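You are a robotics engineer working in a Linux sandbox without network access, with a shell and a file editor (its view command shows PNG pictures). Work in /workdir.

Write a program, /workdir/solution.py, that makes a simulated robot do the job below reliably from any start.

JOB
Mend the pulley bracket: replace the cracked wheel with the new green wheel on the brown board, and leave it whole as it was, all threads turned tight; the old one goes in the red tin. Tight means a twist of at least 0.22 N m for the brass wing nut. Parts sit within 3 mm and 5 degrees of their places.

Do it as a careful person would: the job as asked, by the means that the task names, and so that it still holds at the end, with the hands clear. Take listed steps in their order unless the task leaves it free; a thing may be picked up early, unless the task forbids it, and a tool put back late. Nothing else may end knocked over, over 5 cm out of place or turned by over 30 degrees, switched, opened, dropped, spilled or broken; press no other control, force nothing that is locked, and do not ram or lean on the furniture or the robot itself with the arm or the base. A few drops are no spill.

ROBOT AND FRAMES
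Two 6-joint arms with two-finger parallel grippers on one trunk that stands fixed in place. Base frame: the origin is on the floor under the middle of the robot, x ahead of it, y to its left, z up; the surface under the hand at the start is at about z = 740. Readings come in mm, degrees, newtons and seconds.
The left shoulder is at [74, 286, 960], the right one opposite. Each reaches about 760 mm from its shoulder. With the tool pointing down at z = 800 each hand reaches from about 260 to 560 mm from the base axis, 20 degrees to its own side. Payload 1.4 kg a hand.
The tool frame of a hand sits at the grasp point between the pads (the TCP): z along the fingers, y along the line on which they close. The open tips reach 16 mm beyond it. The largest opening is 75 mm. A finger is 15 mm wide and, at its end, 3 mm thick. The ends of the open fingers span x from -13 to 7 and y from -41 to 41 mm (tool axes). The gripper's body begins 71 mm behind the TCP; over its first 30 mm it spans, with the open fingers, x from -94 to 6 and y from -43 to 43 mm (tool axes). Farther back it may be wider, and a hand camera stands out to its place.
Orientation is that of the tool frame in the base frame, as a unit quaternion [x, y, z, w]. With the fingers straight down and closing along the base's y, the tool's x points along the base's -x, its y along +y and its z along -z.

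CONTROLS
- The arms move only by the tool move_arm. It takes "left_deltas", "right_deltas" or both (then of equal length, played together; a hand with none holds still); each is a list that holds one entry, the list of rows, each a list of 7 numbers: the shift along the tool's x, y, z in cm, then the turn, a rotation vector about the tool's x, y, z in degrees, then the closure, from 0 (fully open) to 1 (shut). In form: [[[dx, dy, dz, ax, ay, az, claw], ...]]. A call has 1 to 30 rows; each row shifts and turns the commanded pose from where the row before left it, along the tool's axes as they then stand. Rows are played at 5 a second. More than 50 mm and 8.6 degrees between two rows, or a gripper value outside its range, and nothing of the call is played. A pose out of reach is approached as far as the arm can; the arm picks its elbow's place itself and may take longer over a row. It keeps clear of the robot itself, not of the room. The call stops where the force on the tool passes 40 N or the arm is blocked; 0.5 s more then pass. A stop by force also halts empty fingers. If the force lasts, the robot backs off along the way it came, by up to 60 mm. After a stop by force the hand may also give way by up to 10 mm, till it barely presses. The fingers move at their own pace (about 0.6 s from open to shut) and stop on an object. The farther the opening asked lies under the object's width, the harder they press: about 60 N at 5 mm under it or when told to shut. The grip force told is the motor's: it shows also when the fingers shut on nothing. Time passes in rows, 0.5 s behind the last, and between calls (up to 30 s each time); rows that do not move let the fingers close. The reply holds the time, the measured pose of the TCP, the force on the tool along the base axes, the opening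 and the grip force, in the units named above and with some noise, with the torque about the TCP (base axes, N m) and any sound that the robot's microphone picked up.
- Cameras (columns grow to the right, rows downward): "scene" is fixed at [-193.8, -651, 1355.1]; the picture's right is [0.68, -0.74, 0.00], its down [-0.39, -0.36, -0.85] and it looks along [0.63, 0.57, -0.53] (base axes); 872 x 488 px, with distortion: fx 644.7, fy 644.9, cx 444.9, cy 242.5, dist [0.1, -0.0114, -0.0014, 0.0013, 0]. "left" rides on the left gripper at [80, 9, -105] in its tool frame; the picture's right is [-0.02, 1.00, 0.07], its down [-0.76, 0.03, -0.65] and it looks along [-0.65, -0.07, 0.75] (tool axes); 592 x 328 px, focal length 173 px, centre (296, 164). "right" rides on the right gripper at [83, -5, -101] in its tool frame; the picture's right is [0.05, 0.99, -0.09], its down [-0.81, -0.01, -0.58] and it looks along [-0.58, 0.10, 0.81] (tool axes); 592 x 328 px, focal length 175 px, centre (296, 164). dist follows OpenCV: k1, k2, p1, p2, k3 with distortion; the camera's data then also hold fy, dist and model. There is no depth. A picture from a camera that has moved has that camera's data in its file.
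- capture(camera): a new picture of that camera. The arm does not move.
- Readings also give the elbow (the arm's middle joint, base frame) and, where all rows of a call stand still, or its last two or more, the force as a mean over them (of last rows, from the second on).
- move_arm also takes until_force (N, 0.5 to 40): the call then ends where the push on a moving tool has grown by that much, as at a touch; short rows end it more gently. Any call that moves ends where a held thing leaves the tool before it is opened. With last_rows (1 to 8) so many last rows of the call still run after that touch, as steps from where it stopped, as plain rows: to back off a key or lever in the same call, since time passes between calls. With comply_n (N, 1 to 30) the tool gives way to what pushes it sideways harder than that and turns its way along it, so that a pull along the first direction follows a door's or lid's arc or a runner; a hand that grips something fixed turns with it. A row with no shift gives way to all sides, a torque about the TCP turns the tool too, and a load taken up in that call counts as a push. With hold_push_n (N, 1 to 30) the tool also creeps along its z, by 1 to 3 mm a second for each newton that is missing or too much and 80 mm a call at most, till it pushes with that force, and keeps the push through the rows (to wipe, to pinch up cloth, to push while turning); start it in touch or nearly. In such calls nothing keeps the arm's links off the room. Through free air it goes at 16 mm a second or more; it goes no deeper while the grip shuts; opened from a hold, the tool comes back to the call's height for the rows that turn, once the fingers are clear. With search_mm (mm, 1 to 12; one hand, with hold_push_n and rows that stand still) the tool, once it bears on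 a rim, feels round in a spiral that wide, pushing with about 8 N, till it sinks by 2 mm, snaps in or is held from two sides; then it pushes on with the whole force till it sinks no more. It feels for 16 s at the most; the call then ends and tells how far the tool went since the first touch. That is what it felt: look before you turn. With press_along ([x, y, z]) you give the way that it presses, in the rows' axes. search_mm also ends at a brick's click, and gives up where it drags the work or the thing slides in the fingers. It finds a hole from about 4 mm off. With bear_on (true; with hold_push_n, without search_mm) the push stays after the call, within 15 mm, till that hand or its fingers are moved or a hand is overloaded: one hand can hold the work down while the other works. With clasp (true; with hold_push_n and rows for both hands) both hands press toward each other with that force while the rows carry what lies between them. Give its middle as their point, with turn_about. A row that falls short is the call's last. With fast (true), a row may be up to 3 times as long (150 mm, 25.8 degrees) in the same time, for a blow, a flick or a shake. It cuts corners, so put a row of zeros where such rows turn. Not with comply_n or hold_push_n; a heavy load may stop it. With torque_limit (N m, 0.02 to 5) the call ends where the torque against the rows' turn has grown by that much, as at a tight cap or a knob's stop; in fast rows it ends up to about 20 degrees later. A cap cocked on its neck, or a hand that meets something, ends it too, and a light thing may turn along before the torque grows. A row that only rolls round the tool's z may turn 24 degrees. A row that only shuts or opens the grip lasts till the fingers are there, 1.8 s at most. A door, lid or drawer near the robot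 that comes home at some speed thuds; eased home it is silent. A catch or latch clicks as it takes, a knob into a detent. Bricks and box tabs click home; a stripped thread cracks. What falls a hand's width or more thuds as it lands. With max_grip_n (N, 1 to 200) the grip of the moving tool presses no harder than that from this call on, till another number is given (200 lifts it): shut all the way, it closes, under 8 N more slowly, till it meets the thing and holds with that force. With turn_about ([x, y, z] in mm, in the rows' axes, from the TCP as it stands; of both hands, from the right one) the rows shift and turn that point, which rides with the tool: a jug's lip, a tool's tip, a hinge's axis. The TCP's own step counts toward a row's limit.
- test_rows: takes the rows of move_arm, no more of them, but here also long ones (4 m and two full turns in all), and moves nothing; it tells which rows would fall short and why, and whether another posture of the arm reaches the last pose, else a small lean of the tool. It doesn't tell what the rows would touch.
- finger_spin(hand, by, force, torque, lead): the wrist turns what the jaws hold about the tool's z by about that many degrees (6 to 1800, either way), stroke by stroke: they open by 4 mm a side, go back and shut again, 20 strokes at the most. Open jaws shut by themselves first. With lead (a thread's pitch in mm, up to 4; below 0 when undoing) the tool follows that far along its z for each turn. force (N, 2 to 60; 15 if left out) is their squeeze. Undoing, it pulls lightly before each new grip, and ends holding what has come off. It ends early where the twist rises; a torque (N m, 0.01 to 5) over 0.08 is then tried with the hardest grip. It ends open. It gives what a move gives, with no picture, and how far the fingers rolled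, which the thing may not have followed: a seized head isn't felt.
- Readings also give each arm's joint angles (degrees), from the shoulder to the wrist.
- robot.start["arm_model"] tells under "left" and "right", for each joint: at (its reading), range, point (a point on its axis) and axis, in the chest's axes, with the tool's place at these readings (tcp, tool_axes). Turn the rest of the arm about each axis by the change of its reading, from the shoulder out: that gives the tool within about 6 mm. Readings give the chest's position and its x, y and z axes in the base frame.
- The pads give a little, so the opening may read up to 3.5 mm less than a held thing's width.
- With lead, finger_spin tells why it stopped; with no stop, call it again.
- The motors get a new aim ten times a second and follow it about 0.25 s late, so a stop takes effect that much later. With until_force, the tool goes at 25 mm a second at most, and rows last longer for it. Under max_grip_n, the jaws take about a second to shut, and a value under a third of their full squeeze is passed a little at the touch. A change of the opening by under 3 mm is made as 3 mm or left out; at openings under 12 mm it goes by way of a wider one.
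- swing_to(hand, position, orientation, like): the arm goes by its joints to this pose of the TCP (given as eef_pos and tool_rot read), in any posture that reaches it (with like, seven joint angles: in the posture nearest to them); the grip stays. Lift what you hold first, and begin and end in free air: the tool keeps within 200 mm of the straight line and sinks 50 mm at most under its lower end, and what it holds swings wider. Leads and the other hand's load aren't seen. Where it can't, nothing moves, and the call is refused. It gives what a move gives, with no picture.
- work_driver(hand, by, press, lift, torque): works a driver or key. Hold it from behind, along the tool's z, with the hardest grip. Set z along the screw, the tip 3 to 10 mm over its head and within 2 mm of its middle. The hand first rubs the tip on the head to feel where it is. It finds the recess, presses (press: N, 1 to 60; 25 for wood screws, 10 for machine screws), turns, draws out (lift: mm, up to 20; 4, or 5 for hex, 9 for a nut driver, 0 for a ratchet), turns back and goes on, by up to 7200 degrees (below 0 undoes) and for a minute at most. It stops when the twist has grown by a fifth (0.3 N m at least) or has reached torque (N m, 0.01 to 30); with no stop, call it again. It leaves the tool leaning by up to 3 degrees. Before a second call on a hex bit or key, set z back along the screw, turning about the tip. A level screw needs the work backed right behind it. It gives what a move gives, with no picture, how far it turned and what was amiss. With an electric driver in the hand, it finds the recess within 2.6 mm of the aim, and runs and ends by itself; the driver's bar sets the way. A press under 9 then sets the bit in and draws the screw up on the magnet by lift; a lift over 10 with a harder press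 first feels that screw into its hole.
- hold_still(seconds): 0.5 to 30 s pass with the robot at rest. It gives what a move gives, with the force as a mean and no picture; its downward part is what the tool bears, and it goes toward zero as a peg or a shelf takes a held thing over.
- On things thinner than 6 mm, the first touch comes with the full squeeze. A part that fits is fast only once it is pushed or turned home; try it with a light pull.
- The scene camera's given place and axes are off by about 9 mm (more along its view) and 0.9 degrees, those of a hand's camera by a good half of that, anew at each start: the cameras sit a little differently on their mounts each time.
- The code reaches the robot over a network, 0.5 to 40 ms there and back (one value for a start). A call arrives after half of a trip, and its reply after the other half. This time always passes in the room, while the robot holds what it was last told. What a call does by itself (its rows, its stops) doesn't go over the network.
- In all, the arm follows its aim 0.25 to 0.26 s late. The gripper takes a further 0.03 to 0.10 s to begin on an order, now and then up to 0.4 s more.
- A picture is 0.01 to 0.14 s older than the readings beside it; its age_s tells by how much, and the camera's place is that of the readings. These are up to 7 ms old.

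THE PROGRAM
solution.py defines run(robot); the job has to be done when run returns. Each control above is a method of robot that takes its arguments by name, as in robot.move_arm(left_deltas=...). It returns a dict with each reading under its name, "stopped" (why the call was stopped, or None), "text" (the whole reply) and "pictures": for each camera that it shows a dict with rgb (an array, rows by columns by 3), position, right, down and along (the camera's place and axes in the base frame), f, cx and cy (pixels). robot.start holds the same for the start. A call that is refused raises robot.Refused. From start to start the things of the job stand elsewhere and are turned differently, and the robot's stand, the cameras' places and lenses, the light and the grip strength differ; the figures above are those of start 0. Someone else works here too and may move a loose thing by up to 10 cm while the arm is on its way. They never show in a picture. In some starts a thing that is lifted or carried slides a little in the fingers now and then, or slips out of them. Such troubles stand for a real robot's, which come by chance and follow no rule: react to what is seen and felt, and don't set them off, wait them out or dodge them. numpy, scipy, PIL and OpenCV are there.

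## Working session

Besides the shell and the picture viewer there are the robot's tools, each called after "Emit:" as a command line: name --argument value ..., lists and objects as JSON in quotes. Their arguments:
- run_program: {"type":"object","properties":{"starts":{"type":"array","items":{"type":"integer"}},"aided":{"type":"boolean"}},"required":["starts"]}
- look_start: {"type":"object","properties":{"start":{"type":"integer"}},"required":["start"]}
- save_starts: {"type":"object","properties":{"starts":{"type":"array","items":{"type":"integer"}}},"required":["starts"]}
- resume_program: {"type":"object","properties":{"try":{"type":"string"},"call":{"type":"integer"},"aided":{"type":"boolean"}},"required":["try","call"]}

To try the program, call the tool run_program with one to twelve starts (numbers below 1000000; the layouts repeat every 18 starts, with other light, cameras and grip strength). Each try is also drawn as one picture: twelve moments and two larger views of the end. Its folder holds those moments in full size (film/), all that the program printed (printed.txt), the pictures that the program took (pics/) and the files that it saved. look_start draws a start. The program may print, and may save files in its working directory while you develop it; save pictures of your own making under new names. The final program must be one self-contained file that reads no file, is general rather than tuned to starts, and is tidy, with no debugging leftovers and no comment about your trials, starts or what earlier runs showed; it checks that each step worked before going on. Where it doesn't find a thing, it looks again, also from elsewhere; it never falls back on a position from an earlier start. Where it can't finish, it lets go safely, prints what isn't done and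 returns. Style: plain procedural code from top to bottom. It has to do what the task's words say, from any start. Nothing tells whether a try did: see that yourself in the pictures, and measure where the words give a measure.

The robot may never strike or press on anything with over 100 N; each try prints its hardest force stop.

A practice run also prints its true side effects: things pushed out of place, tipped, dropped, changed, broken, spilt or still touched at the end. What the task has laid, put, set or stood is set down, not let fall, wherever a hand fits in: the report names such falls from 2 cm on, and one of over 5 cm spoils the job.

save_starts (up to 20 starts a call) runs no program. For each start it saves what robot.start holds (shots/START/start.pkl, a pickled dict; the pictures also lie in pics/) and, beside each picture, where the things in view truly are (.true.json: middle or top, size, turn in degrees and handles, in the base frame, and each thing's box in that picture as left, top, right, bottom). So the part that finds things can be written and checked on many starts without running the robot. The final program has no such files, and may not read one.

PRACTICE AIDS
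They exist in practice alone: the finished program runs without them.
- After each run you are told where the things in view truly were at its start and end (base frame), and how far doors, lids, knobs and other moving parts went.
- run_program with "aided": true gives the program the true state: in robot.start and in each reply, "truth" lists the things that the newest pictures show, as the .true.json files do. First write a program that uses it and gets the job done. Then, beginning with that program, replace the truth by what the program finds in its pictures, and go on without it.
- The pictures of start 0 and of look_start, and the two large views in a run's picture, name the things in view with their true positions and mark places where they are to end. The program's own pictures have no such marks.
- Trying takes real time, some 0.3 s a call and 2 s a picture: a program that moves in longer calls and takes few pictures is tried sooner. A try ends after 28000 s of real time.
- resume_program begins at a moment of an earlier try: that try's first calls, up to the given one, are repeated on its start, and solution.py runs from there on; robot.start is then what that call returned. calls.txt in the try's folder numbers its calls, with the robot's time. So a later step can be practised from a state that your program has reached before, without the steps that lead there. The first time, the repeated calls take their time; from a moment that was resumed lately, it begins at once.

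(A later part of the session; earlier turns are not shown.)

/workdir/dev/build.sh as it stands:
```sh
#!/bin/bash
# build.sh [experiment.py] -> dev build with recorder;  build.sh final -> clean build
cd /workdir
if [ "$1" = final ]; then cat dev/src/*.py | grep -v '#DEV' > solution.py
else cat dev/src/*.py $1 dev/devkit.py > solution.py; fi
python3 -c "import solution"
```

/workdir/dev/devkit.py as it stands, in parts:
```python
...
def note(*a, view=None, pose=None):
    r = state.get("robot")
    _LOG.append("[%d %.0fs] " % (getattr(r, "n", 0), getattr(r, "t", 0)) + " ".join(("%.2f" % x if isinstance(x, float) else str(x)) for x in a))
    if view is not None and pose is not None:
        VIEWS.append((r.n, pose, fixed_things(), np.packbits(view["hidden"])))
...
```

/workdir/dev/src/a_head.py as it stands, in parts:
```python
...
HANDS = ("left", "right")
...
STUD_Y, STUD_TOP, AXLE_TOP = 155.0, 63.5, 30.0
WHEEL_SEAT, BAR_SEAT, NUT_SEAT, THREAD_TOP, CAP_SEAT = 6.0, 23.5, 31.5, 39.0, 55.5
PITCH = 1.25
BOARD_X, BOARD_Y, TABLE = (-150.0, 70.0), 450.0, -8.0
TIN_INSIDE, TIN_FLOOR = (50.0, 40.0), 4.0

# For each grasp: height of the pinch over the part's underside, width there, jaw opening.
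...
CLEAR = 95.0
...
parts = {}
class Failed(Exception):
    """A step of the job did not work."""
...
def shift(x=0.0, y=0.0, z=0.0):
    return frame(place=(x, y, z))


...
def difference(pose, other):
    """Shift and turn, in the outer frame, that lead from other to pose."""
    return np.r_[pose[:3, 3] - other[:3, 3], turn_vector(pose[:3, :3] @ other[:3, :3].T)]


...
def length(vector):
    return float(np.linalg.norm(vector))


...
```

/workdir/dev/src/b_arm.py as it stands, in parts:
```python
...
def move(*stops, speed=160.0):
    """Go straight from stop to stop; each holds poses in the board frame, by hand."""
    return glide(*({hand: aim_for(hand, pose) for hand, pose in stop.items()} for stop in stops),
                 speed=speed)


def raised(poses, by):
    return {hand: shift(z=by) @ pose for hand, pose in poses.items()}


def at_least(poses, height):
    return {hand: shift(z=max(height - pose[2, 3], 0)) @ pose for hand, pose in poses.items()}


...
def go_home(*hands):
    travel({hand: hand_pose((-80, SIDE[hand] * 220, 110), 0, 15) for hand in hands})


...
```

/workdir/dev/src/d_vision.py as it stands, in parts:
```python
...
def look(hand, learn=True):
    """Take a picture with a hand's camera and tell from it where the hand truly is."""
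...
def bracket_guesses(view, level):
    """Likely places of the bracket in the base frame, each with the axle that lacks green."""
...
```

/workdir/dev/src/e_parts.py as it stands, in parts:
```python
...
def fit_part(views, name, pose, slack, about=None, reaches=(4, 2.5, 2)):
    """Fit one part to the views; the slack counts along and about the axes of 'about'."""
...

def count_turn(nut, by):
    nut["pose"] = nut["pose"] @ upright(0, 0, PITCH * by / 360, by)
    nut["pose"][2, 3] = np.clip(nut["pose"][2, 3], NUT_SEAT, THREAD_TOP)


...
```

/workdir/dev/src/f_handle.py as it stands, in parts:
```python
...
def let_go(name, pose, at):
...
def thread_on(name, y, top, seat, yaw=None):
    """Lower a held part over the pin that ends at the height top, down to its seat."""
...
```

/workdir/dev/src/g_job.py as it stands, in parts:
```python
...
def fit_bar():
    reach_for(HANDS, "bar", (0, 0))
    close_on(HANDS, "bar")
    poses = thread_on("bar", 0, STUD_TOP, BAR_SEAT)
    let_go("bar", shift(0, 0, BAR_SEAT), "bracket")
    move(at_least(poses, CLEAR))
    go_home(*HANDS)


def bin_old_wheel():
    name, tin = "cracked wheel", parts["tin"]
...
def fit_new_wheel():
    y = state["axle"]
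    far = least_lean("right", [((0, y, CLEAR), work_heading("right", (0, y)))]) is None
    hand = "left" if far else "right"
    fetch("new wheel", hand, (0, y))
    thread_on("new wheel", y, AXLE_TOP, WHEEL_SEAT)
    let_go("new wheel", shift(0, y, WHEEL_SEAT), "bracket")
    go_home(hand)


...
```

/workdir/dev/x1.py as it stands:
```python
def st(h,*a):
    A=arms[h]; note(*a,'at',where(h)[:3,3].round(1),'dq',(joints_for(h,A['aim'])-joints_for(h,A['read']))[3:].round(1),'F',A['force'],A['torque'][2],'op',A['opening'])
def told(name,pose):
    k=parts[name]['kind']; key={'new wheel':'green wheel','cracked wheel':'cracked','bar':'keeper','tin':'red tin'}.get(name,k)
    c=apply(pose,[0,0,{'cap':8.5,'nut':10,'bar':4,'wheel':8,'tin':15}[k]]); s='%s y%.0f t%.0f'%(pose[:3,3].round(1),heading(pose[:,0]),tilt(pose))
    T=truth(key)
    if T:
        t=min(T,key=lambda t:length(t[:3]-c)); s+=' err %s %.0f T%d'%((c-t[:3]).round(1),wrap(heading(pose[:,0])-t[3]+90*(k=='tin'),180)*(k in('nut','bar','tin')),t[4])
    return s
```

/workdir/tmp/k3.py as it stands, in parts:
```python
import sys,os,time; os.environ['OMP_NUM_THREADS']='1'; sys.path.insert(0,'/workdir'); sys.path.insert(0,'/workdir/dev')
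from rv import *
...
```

```bash
cd /workdir && cat dev/src/d_vision.py; cat dev/devkit.py
```

```text
# ---------------------------------------------------------------- fitting shapes to pictures

def camera_pose(picture):
    axes = np.array([picture["right"], picture["down"], picture["along"]], float).T
    return frame(Rotation.from_matrix(axes).as_matrix(), picture["position"])


def make_view(picture):
    """A picture ready for use; 'pose' is its camera's pose, 'hidden' marks what the hands cover."""
    rgb = np.asarray(picture["rgb"], np.float32)
    return {"rgb": rgb, "light": (rgb / 255) ** 2.2, "f": picture["f"],
            "centre": np.array([picture["cx"], picture["cy"]]) - 0.5,
            "pose": camera_pose(picture), "hidden": np.zeros(rgb.shape[:2], np.uint8)}


def project(view, points):
    """Pixels of points that are given in the camera's frame."""
    return view["f"] * points[..., :2] / np.maximum(points[..., 2:], 1.0) + view["centre"]


def pixels_of(view, points):
    return project(view, apply(inverse(view["pose"]), points))


def on_level(view, pixels, height):
    """Where the rays through these pixels meet a level plane."""
    rays = np.c_[(np.reshape(pixels, (-1, 2)) - view["centre"]) / view["f"],
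                 np.ones(np.size(pixels) // 2)] @ view["pose"][:3, :3].T
    eye = view["pose"][:3, 3]
    return eye + rays * (height - eye[2]) / np.minimum(rays[:, 2:], -1e-3)


def sample(image, pixels, method=cv2.INTER_LINEAR):
    pixels = pixels.astype(np.float32)
    return cv2.remap(image, pixels[..., 0], pixels[..., 1], method)


def in_sight(view, pixels):
    rows, columns = view["hidden"].shape
    inside = np.all((pixels > 5) & (pixels < [columns - 6, rows - 6]), axis=1)
    x, y = pixels[inside].round().astype(int).T
    inside[inside] = view["hidden"][y, x] == 0
    return inside


def silhouette(view, hulls, grow=0):
    """Mask of convex point sets that are given in the camera's frame."""
    mask = np.zeros_like(view["hidden"])
    for points in hulls:
        if points[:, 2].max() > 10:
            cv2.fillConvexPoly(mask, cv2.convexHull(project(view, points).round().astype(np.int32)), 1)
    return cv2.dilate(mask, np.ones((2 * grow + 1, 2 * grow + 1), np.uint8))


def gripper_hulls(opening):
    """Convex point sets that cover a gripper, about its pinch point."""
    tip = np.vstack([FINGER[1:7], [-25, 0, -11.3]])
    root = np.array([FINGER[6], FINGER[1], [8, 36, -66], [8, 0, -72], [-94, 0, -64], [-94, 28, -64]])
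    hulls = [(half + [0, opening / 2, 0]) * [1, s, 1] for half in (tip, root) for s in (-1, 1)]
    hulls.append(box((8, -94), (-50, 50), (-64, -110)))
    return [hull - PINCH for hull in hulls]


def covered(body, eye, points):
    """Which of the points the body hides from the eye."""
    normals, offsets = body["planes"][:, :3], body["planes"][:, 3] + 0.2
    slope = (points - eye) @ normals.T
    crossing = -(normals @ eye + offsets) / np.where(np.abs(slope) < 1e-9, 1e-9, slope)
    enter = np.where(slope < 0, crossing, 0).max(axis=1)
    return enter < np.where(slope >= 0, crossing, 1).min(axis=1).clip(max=1)


def outline_points(view, things, screens=()):
    """Points about 2 px apart on the visible edges of things, with directions and weights.

    Things and screens are pairs of a kind and a pose; the points are in the camera's frame."""
    things, screens = ([(kind, inverse(view["pose"]) @ pose) for kind, pose in group]
                       for group in (things, screens))
    pieces = []
    for kind, pose in things:
        eye = np.r_[inverse(pose)[:3, 3], 1]
        for body in SHAPES[kind]:
            front = body["faces"] @ eye > 0
            sharp = np.sum(body["faces"][:, 0, :3] * body["faces"][:, 1, :3], axis=1) < 0.5
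            shown = (front[:, 0] != front[:, 1]) | (front[:, 0] & sharp)
            pieces.append(apply(pose, body["ends"][shown]))
    ends = np.vstack(pieces)
    ends = ends[ends[:, :, 2].min(axis=1) > 25]
    spans = np.linalg.norm(project(view, ends[:, 1]) - project(view, ends[:, 0]), axis=1)
    counts = np.ceil(spans / 2.2).clip(1, 60).astype(int)
    piece = np.repeat(np.arange(len(ends)), counts)
    along = (np.arange(len(piece)) - (np.cumsum(counts) - counts)[piece] + 0.5) / counts[piece]
    ways = (ends[:, 1] - ends[:, 0])[piece]
    points = ends[piece, 0] + along[:, None] * ways
    keep = np.nonzero(in_sight(view, project(view, points)) & (spans[piece] > 0.1))[0]
    for kind, pose in things + screens:
        back = inverse(pose)
        for body in SHAPES[kind]:
            keep = keep[~covered(body, back[:3, 3], apply(back, points[keep]))]
    return points[keep], ways[keep], (spans / counts / 2.2)[piece][keep]


def image_normals(view, points, ways):
    pixels = project(view, points)
    along = project(view, points + 1e-3 * ways) - pixels
    along /= np.linalg.norm(along, axis=1, keepdims=True) + 1e-12
    return pixels, along[:, ::-1] * [-1, 1]


def edges_across(view, pixels, normals, reach):
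    """Offsets and strengths of the picture's edges along each normal."""
    steps = np.arange(-reach - 1, reach + 1.01, 0.5)
    lines = pixels[:, None] + steps[:, None] * normals[:, None]
    aside = (normals[:, ::-1] * [1, -1])[:, None]
    light = sum(sample(view["light"], lines + k * aside, cv2.INTER_CUBIC) for k in (-1, 0, 1)) / 3
    slope = np.linalg.norm(light[:, 2:] - light[:, :-2], axis=2)
    before, here, after = slope[:, :-2], slope[:, 1:-1], slope[:, 2:]
    contrast = 116 * here / (np.abs(light[:, 2:-2]).mean(axis=2) + 0.01) ** 0.55
    peak = (here >= before) & (here > after) & (contrast > 8)
    peak &= here > 0.3 * cv2.dilate(here, np.ones((1, 9), np.uint8))
    offsets = steps[2:-2] + 0.25 * (before - after) / np.minimum(before - 2 * here + after, -1e-9)
    return np.where(peak, offsets, 0), peak * contrast / (contrast + 25)


def crowded(pixels, normals):
    """Which outline points have another edge so near that the two blur together."""
    a, b = cKDTree(pixels).query_pairs(2.8, output_type="ndarray").T
    gap = pixels[b] - pixels[a]
    across = np.abs(np.sum(gap * normals[a], axis=1))
    beside = (across > 0.6) & (np.sum(gap ** 2, axis=1) - across ** 2 < 1.5)
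    return np.isin(np.arange(len(pixels)), np.r_[a[beside], b[beside]])


def probe(view, things, screens, reach):
    """Outline points, their pixels per mm across the outline, their weights, the edges nearby."""
    points, ways, weights = outline_points(view, things, screens)
    if len(points) < 8:
        return None
    pixels, normals = image_normals(view, points, ways)
    depth = points[:, 2:]
    pulls = view["f"] / depth * np.c_[normals, -np.sum(normals * points[:, :2] / depth, axis=1)]
    return (apply(view["pose"], points), pulls @ view["pose"][:3, :3].T,
            weights * np.where(crowded(pixels, normals), 0.2, 1),
            *edges_across(view, pixels, normals, reach))


def fit_edges(views, things, pose, slack, screens, reaches):
    """Move a rigid group of things till its outline lies on the edges in the views.

    Slack tells how far the group's pose may be off along and about its own axes. Gives the new
    pose, the share of the outline that found an edge, and how many points that amounts to."""
    stiffness = 0.5 / np.r_[slack[:3], np.radians(slack[3:])] ** 2
    moved = np.zeros(6)
    for reach in reaches:
        placed = [(kind, pose @ inner) for kind, inner in things]
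        probes = list(filter(None, (probe(view, placed, screens, reach) for view in views)))
        if not probes:
            return pose, 0.0, 0.0
        points, pulls, weights, offsets, strengths = map(np.concatenate, zip(*probes))
        local, every = apply(inverse(pose), points), np.arange(len(points))
        for _ in range(5):
            gaps = offsets - np.sum((apply(pose, local) - points) * pulls, axis=1)[:, None]
            votes = strengths / (1 + (gaps / (0.6 * reach - 0.7)) ** 2) ** 2
            best = votes.argmax(axis=1)
            gap, weight = gaps[every, best], votes[every, best] * weights
            slopes = np.c_[pulls @ pose[:3, :3], np.cross(local, pulls @ pose[:3, :3])]
            step = np.linalg.solve(slopes.T @ (slopes * weight[:, None]) + np.diag(stiffness),
                                   slopes.T @ (weight * gap) - stiffness * moved)
            moved += step
            pose = pose @ frame(turn_by(np.degrees(step[3:])), step[:3])
    found = weights @ ((np.abs(gap) < 0.8) & (weight > 0))
    return pose, found / weights.sum(), found


def merit(fit):
    return fit[1] ** 3 * fit[2]


def edge_maps(view):
    """How much edge there is around each pixel, for twelve directions."""
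    if "edges" not in view:
        smooth = cv2.GaussianBlur(view["rgb"], (0, 0), 0.7)
        dx, dy = cv2.Sobel(smooth, -1, 1, 0) / 8, cv2.Sobel(smooth, -1, 0, 1) / 8
        xx, yy, xy = np.sum(dx * dx, axis=2), np.sum(dy * dy, axis=2), np.sum(dx * dy, axis=2)
        angle, strength = 0.5 * np.arctan2(2 * xy, xx - yy), (xx + yy) / (xx + yy + 144)
        maps = [strength * np.cos(angle - k * np.pi / 12) ** 8 * (view["hidden"] == 0)
                for k in range(12)]
        view["edges"] = np.array([cv2.GaussianBlur(m, (0, 0), 1.5)
                                  - 0.7 * cv2.GaussianBlur(m, (0, 0), 6) for m in maps])
    return view["edges"]


def slide_search(view, things, pose, span):
    """The group's pose, slid by up to span pixels to where its outline meets most edges."""
    points, ways, weights = outline_points(view, [(k, pose @ p) for k, p in things])
    if len(points) < 8:
        return pose
    maps = np.pad(edge_maps(view), ((0, 0), (span, span), (span, span)))
    pixels, normals = image_normals(view, points, ways)
    bins = np.round(heading(normals.T) / 15).astype(int) % 12
    score = sum(weight * maps[k, y:y + 2 * span + 1, x:x + 2 * span + 1]
                for k, (x, y), weight in zip(bins, pixels.round().astype(int), weights))
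    y, x = np.array(np.unravel_index(score.argmax(), score.shape)) - span
    return shift(*view["pose"][:3, :2] @ [x, y] * np.median(points[:, 2]) / view["f"]) @ pose


# ---------------------------------------------------------------- where the hands are

def finger_outline(opening):
    """Points on both fingers' outlines, about the pinch point, and the outlines' directions."""
    points, ways = [], []
    for s in (-1, 1):
        corners = (FINGER + [0, opening / 2, 0]) * [1, s, 1] - PINCH
        for a, b, count in zip(corners[:-1], corners[1:], (14, 5, 4, 2, 6, 6, 8, 8)):
            points += [a + (k + 0.5) / count * (b - a) for k in range(count)]
            ways += [s * (b - a)] * count
    return np.array(points), np.array(ways)


def calibrate_mount(hand, view):
    """Find how the camera sits on its gripper from the fingers' dark outlines."""
    arm = arms[hand]
    given = inverse(arm["read"]) @ view["pose"]
    points, ways = finger_outline(arm["opening"])
    _, normals = image_normals(view, apply(inverse(given), points), ways @ given[:3, :3])
    grey = cv2.GaussianBlur(np.log(view["rgb"].max(axis=2) + 20), (0, 0), 0.8)
    grid = np.mgrid[-13:13.1:1.0, -13:13.1:1.0, -21:21.1:2.0].reshape(3, -1).T
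    pixels = project(view, apply(inverse(given), points) - grid[:, None])
    contrast = sample(grey, pixels + 1.5 * normals) - sample(grey, pixels - 1.5 * normals)
    change = np.r_[grid[np.abs(contrast.clip(-0.5, 0.5).sum(axis=1)).argmax()], 0, 0, 0]

    def outline_at(change):
        return project(view, apply(inverse(given @ frame(turn_by(change[3:]), change[:3])), points))

    for reach in (3, 2):
        pixels = outline_at(change)
        offsets, strengths = edges_across(view, pixels, normals, reach)
        edge = pixels + normals * offsets[np.arange(len(points)), strengths.argmax(axis=1), None]
        weights = strengths.max(axis=1) * 3

        def misfit(change):
            gaps = np.sum((outline_at(change) - edge) * normals, axis=1)
            return np.r_[gaps * weights, change[3:] / 0.35]

        result = least_squares(misfit, change, loss="cauchy")
        change = result.x
    share = np.mean((np.abs(result.fun[:-3]) < 1) & (weights > 0))
    return given @ frame(turn_by(change[3:]), change[:3]), share


def holders(name):
    return [hand for hand in HANDS if arms[hand]["load"] == name]


def pose_of(name):
    hands = holders(name)
    return where(hands[0]) @ arms[hands[0]]["grip"] if hands else parts[name]["pose"]


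def fixed_things():
    """The bracket on its board and the parts that are known to sit on it."""
    return [("bracket", np.eye(4))] + [(part["kind"], part["pose"]) for part in parts.values()
                                       if part["at"] == "bracket"]


def hide_hands(view):
    """Mark what the grippers and their loads cover in a view."""
    hulls = []
    for hand in HANDS:
        if "errors" in arms[hand]:
            pose = inverse(view["pose"]) @ where(hand)
            hulls += [apply(pose, hull) for hull in gripper_hulls(arms[hand]["opening"])
                      if hand == view["hand"] or apply(pose, hull)[:, 2].min() > 10]
    view["hidden"] = silhouette(view, hulls, 2)


def locate_camera(view, guess, search=False):
    """Fit the bracket to a view. Gives the camera's pose and how well it fits."""
    hand = where(view["hand"])
    things = [(kind, inverse(hand) @ pose) for kind, pose in fixed_things()]
    screens = [(part["kind"], pose_of(name)) for name, part in parts.items()
               if part["at"] in ("hand", "board")]
    start = view["pose"] @ inverse(guess) @ hand
    slack, reaches = (1, 1.5, 0.7, 0.2, 0.2, 0.2), (6, 4, 2.5, 2)
    if search:
        start = slide_search(view, things, start, 30)
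        slack, reaches = (60, 60, 60, 14, 14, 14), (12, 8, 5, 3, 2)
    pose, share, count = fit_edges([view], things, start, slack, screens, reaches)
    return hand @ inverse(pose) @ view["pose"], share, count


def search_camera(view, best, rounds):
    """Try to better a poor fit of the camera's pose by starting from poses around it."""
    chance = np.random.default_rng(0)
    for _ in range(rounds):
        if best[1] > 0.87:
            break
        jolt = frame(turn_by(chance.normal(0, 2.5, 3)), chance.normal(0, 14, 3))
        best = max(best, locate_camera(view, jolt @ best[0], search=True), key=merit)
    return best


def photograph(hand):
    view = make_view(state["robot"].capture(camera=hand)["pictures"][hand])
    view["hand"] = hand
    return view


def look(hand, learn=True):
    """Take a picture with a hand's camera and tell from it where the hand truly is."""
    arm, view = arms[hand], photograph(hand)
    view["pose"] = where(hand) @ arm["mount"]
    hide_hands(view)
    fit = locate_camera(view, view["pose"])
    if fit[1] < 0.8:
        fit = max(fit, locate_camera(view, view["pose"], search=True), key=merit)
    pose, share, count = search_camera(view, fit, 20 if len(arm["sightings"]) < 4 else 0)
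    view["sure"] = share > 0.55 and count > 60
    note("look", hand, "%.2f %d" % (share, count), difference(pose @ inverse(arm["mount"]), where(hand)), view=view, pose=pose)  #DEV
    if view["sure"]:
        view["pose"] = pose
        if learn:
            learn_pose(hand, pose @ inverse(arm["mount"]))
    return view


def green_mask(view):
    red, green, blue = np.moveaxis(cv2.GaussianBlur(view["rgb"], (0, 0), 0.8) + 4, 2, 0)
    return (green > 1.25 * red) & (green > 1.05 * blue) & (green > 35) & (view["hidden"] == 0)


def bracket_guesses(view, level):
    """Likely places of the bracket in the base frame, each with the axle that lacks green."""
    ground = np.mgrid[250:750:4, -500:500:4].transpose(1, 2, 0).astype(float)
    green = sample(green_mask(view).astype(np.float32),
                   pixels_of(view, np.dstack([ground, np.full(ground.shape[:2], level + 18)])))
    green = np.tanh(6 * cv2.GaussianBlur(green, (0, 0), 3))
    cells = np.dstack(np.meshgrid(np.arange(green.shape[1]), np.arange(green.shape[0])))
    guesses = {}
    for yaw in range(-36, 37, 2):
        along = turn("z", yaw)[1::-1, 1] / 4
        wheels = [sample(green, cells + y * along) for y in AXLES]
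        for odd in range(4):
            score = sum(wheels) - 2 * wheels[odd]
            if score.max() > guesses.get(odd, (0,))[0]:
                x, y = ground[np.unravel_index(score.argmax(), score.shape)]
                guesses[odd] = (score.max(), np.array([x, y, level, yaw]))
    return [guess for _, guess in sorted(guesses.values(), key=lambda g: -g[0])]


def find_bracket(hand):
    """Look over the table till the hand's camera has found its own fingers and the bracket."""
    arm, side = arms[hand], SIDE[hand]
    for x, y, z, yaw in ((380, 180, 940, 0), (400, 130, 960, -10), (350, 260, 920, -10)):
        glide({hand: hand_pose((x, side * y, z), side * yaw, 18)})
        view = photograph(hand)
        arm["mount"], fingers = calibrate_mount(hand, view)
        view["pose"] = arm["read"] @ arm["mount"]
        fits = []
        for guess in bracket_guesses(view, 748.0):
            arm["errors"] = np.r_[guess, np.zeros(6)]
            view["pose"] = where(hand) @ arm["mount"]
            hide_hands(view)
            fits.append(search_camera(view, locate_camera(view, view["pose"], search=True), 20))
            if fits[-1][1] > 0.87:
                break
        pose, share, count = max(fits, key=merit, default=(None, 0, 0))
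        note("find", hand, fingers, [(round(float(f[1]), 2), int(f[2])) for f in fits], view=view, pose=pose)  #DEV
        if fingers > 0.7 and share > 0.82 and count > 250:
            board = arm["read"] @ arm["mount"] @ inverse(pose)
            arm["errors"][:4] = [*board[:3, 3], heading(board[:, 0])]
            learn_pose(hand, pose @ inverse(arm["mount"]))
            view["pose"] = pose
            return view
    raise Failed("the bracket was not found")




# ======== DEV
import pickle as _pk, time as _time, traceback as _tb, zlib as _zl
np.set_printoptions(precision=2, suppress=True, linewidth=220)
REC = []; _LOG = []; VIEWS = []
def note(*a, view=None, pose=None):
    r = state.get("robot")
    _LOG.append("[%d %.0fs] " % (getattr(r, "n", 0), getattr(r, "t", 0)) + " ".join(("%.2f" % x if isinstance(x, float) else str(x)) for x in a))
    if view is not None and pose is not None:
        VIEWS.append((r.n, pose, fixed_things(), np.packbits(view["hidden"])))
def truth(name, k=None):
    W = state["robot"].W; out = []
    for t in state["robot"].truth or []:
        if name in t["name"] and "foot_top_z" in t:
            out.append(np.r_[apply(inverse(W), t["centre"]), wrap(t["yaw"] + 90 - heading(W[:, 0])), t["tilt"]].round(1))
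    return sorted(out, key=lambda o: o[1])
def checkpoint():
    r = state["robot"]
    r.marks[r.n] = _pk.dumps((arms, parts, {k: v for k, v in state.items() if k != "robot"}, r.W)); note("CHECKPOINT", r.n)
class Recorder:
    def __init__(s, robot):
        s.r = robot; s.start = robot.start; s.Refused = robot.Refused; s.n = 0; s.t = 0; s.marks = {}; s.W = None
        s.truth = robot.start.get("truth"); REC.append(("start", {}, dict(robot.start)))
        if s.truth and not robot.start.get("time_s", 1):
            g = lambda n: [t for t in s.truth if t["name"] == n and "centre" in t]
            c = sorted([np.array(t["centre"]) for t in g("thread cap")], key=lambda c: c[1]); o = (c[0] + c[1]) / 2
            s.W = upright(o[0], o[1], g("cracked wheel")[0]["centre"][2] - 14, heading(c[1] - c[0]) - 90)
    def __getattr__(s, name):
        def call(**kw):
            r = getattr(s.r, name)(**kw); s.n += 1; s.t = r.get("time_s", s.t); s.truth = r.get("truth", s.truth); s.last = r
            REC.append((name, kw, dict(r)))
            odd = [l for l in r["text"].split("\n") if not l.startswith(("left_", "right_", "chest", "time_s", "head", "taken", "left joints", "right joints", "right_mean", "left_mean")) and "stops so far" not in l]
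            if odd: note("   >>", " | ".join(odd)[:260])
            return r
        return call
def restore(folder, n):
    a, p, s, W = _pk.loads(_pk.load(open(folder + "/marks.pkl", "rb"))[n])
    arms.update(a); parts.update(p); state.update(s); state["robot"].W = W; state["robot"].n = n
_run = run
def run(robot):
    r = Recorder(robot); state["robot"] = r; t0 = _time.time()
    try:
        _run(r)
    except Exception:
        note(_tb.format_exc()); print(_tb.format_exc()[-600:])
    note("real", _time.time() - t0, "cpu", _time.process_time())
    open("log.txt", "w").write("\n".join(_LOG) + "\n")
    for _, _, rep in REC:
        rep["pictures"] = {c: {k: v for k, v in p.items() if k != "rgb"} for c, p in rep.get("pictures", {}).items()}
    _pk.dump((REC, VIEWS), open("rec.pkl", "wb")); _pk.dump(r.marks, open("marks.pkl", "wb"))
```

```bash
cd /workdir && cp -r dev/src dev/src_023 && python3 - <<'E'
import sys; sys.path.insert(0,'/workdir/dev'); from ed import *
sub('''def count_turn(nut, by):''','''def check_seat(name, hand):
    """See that a part which was put on the bracket sits in its place."""
    seat = parts[name]["pose"]
    pose, share, _ = fit_part([look(hand)], name, seat, (1, 1, 1, 1, 1, 1))
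    note("seat", name, "%.2f" % share, difference(pose, seat).round(1), told(name, pose))  #DEV
    if share < 0.45 or length(difference(pose, seat)[:3]) > 3:
        parts[name]["at"] = "lost"
        raise Failed(f"the {name} does not sit in its place")


def count_turn(nut, by):''')
sub('''    move(at_least(poses, CLEAR))
    go_home(*HANDS)
''','''    move(at_least(poses, CLEAR))
    for hand in HANDS:
        check_seat("bar", hand)
    go_home(*HANDS)
''')
sub('''    thread_on("new wheel", y, AXLE_TOP, WHEEL_SEAT)
    let_go("new wheel", shift(0, y, WHEEL_SEAT), "bracket")
''','''    poses = thread_on("new wheel", y, AXLE_TOP, WHEEL_SEAT)
    let_go("new wheel", shift(0, y, WHEEL_SEAT), "bracket")
    move(raised(poses, 45))
    check_seat("new wheel", hand)
''')
sub('bracket_guesses(view, 748.0)','bracket_guesses(view, ROUGH_TABLE_HEIGHT - TABLE)')
sub('''BOARD_X, BOARD_Y, TABLE = (-150.0, 70.0), 450.0, -8.0
''','''BOARD_X, BOARD_Y, TABLE = (-150.0, 70.0), 450.0, -8.0
ROUGH_TABLE_HEIGHT = 740.0
''')
sub('''            view["pose"] = pose
            return view
    raise Failed("the bracket was not found")''','''            return
    raise Failed("the bracket was not found")''')
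E
cat dev/x1.py | tail -3; dev/build.sh dev/x1.py && timeout 500 dev/fk 0 6 2>&1 | tail -8
```

```text
    if T:
        t=min(T,key=lambda t:length(t[:3]-c)); s+=' err %s %.0f T%d'%((c-t[:3]).round(1),wrap(heading(pose[:,0])-t[3]+90*(k=='tin'),180)*(k in('nut','bar','tin')),t[4])
    return s
0 t 610 [443 590s] ===== push the left cap on thread [-14, -13] caps [True, True]
6 t 616 [450 596s] ===== push the left cap on thread [-13, -13] caps [True, True]
```

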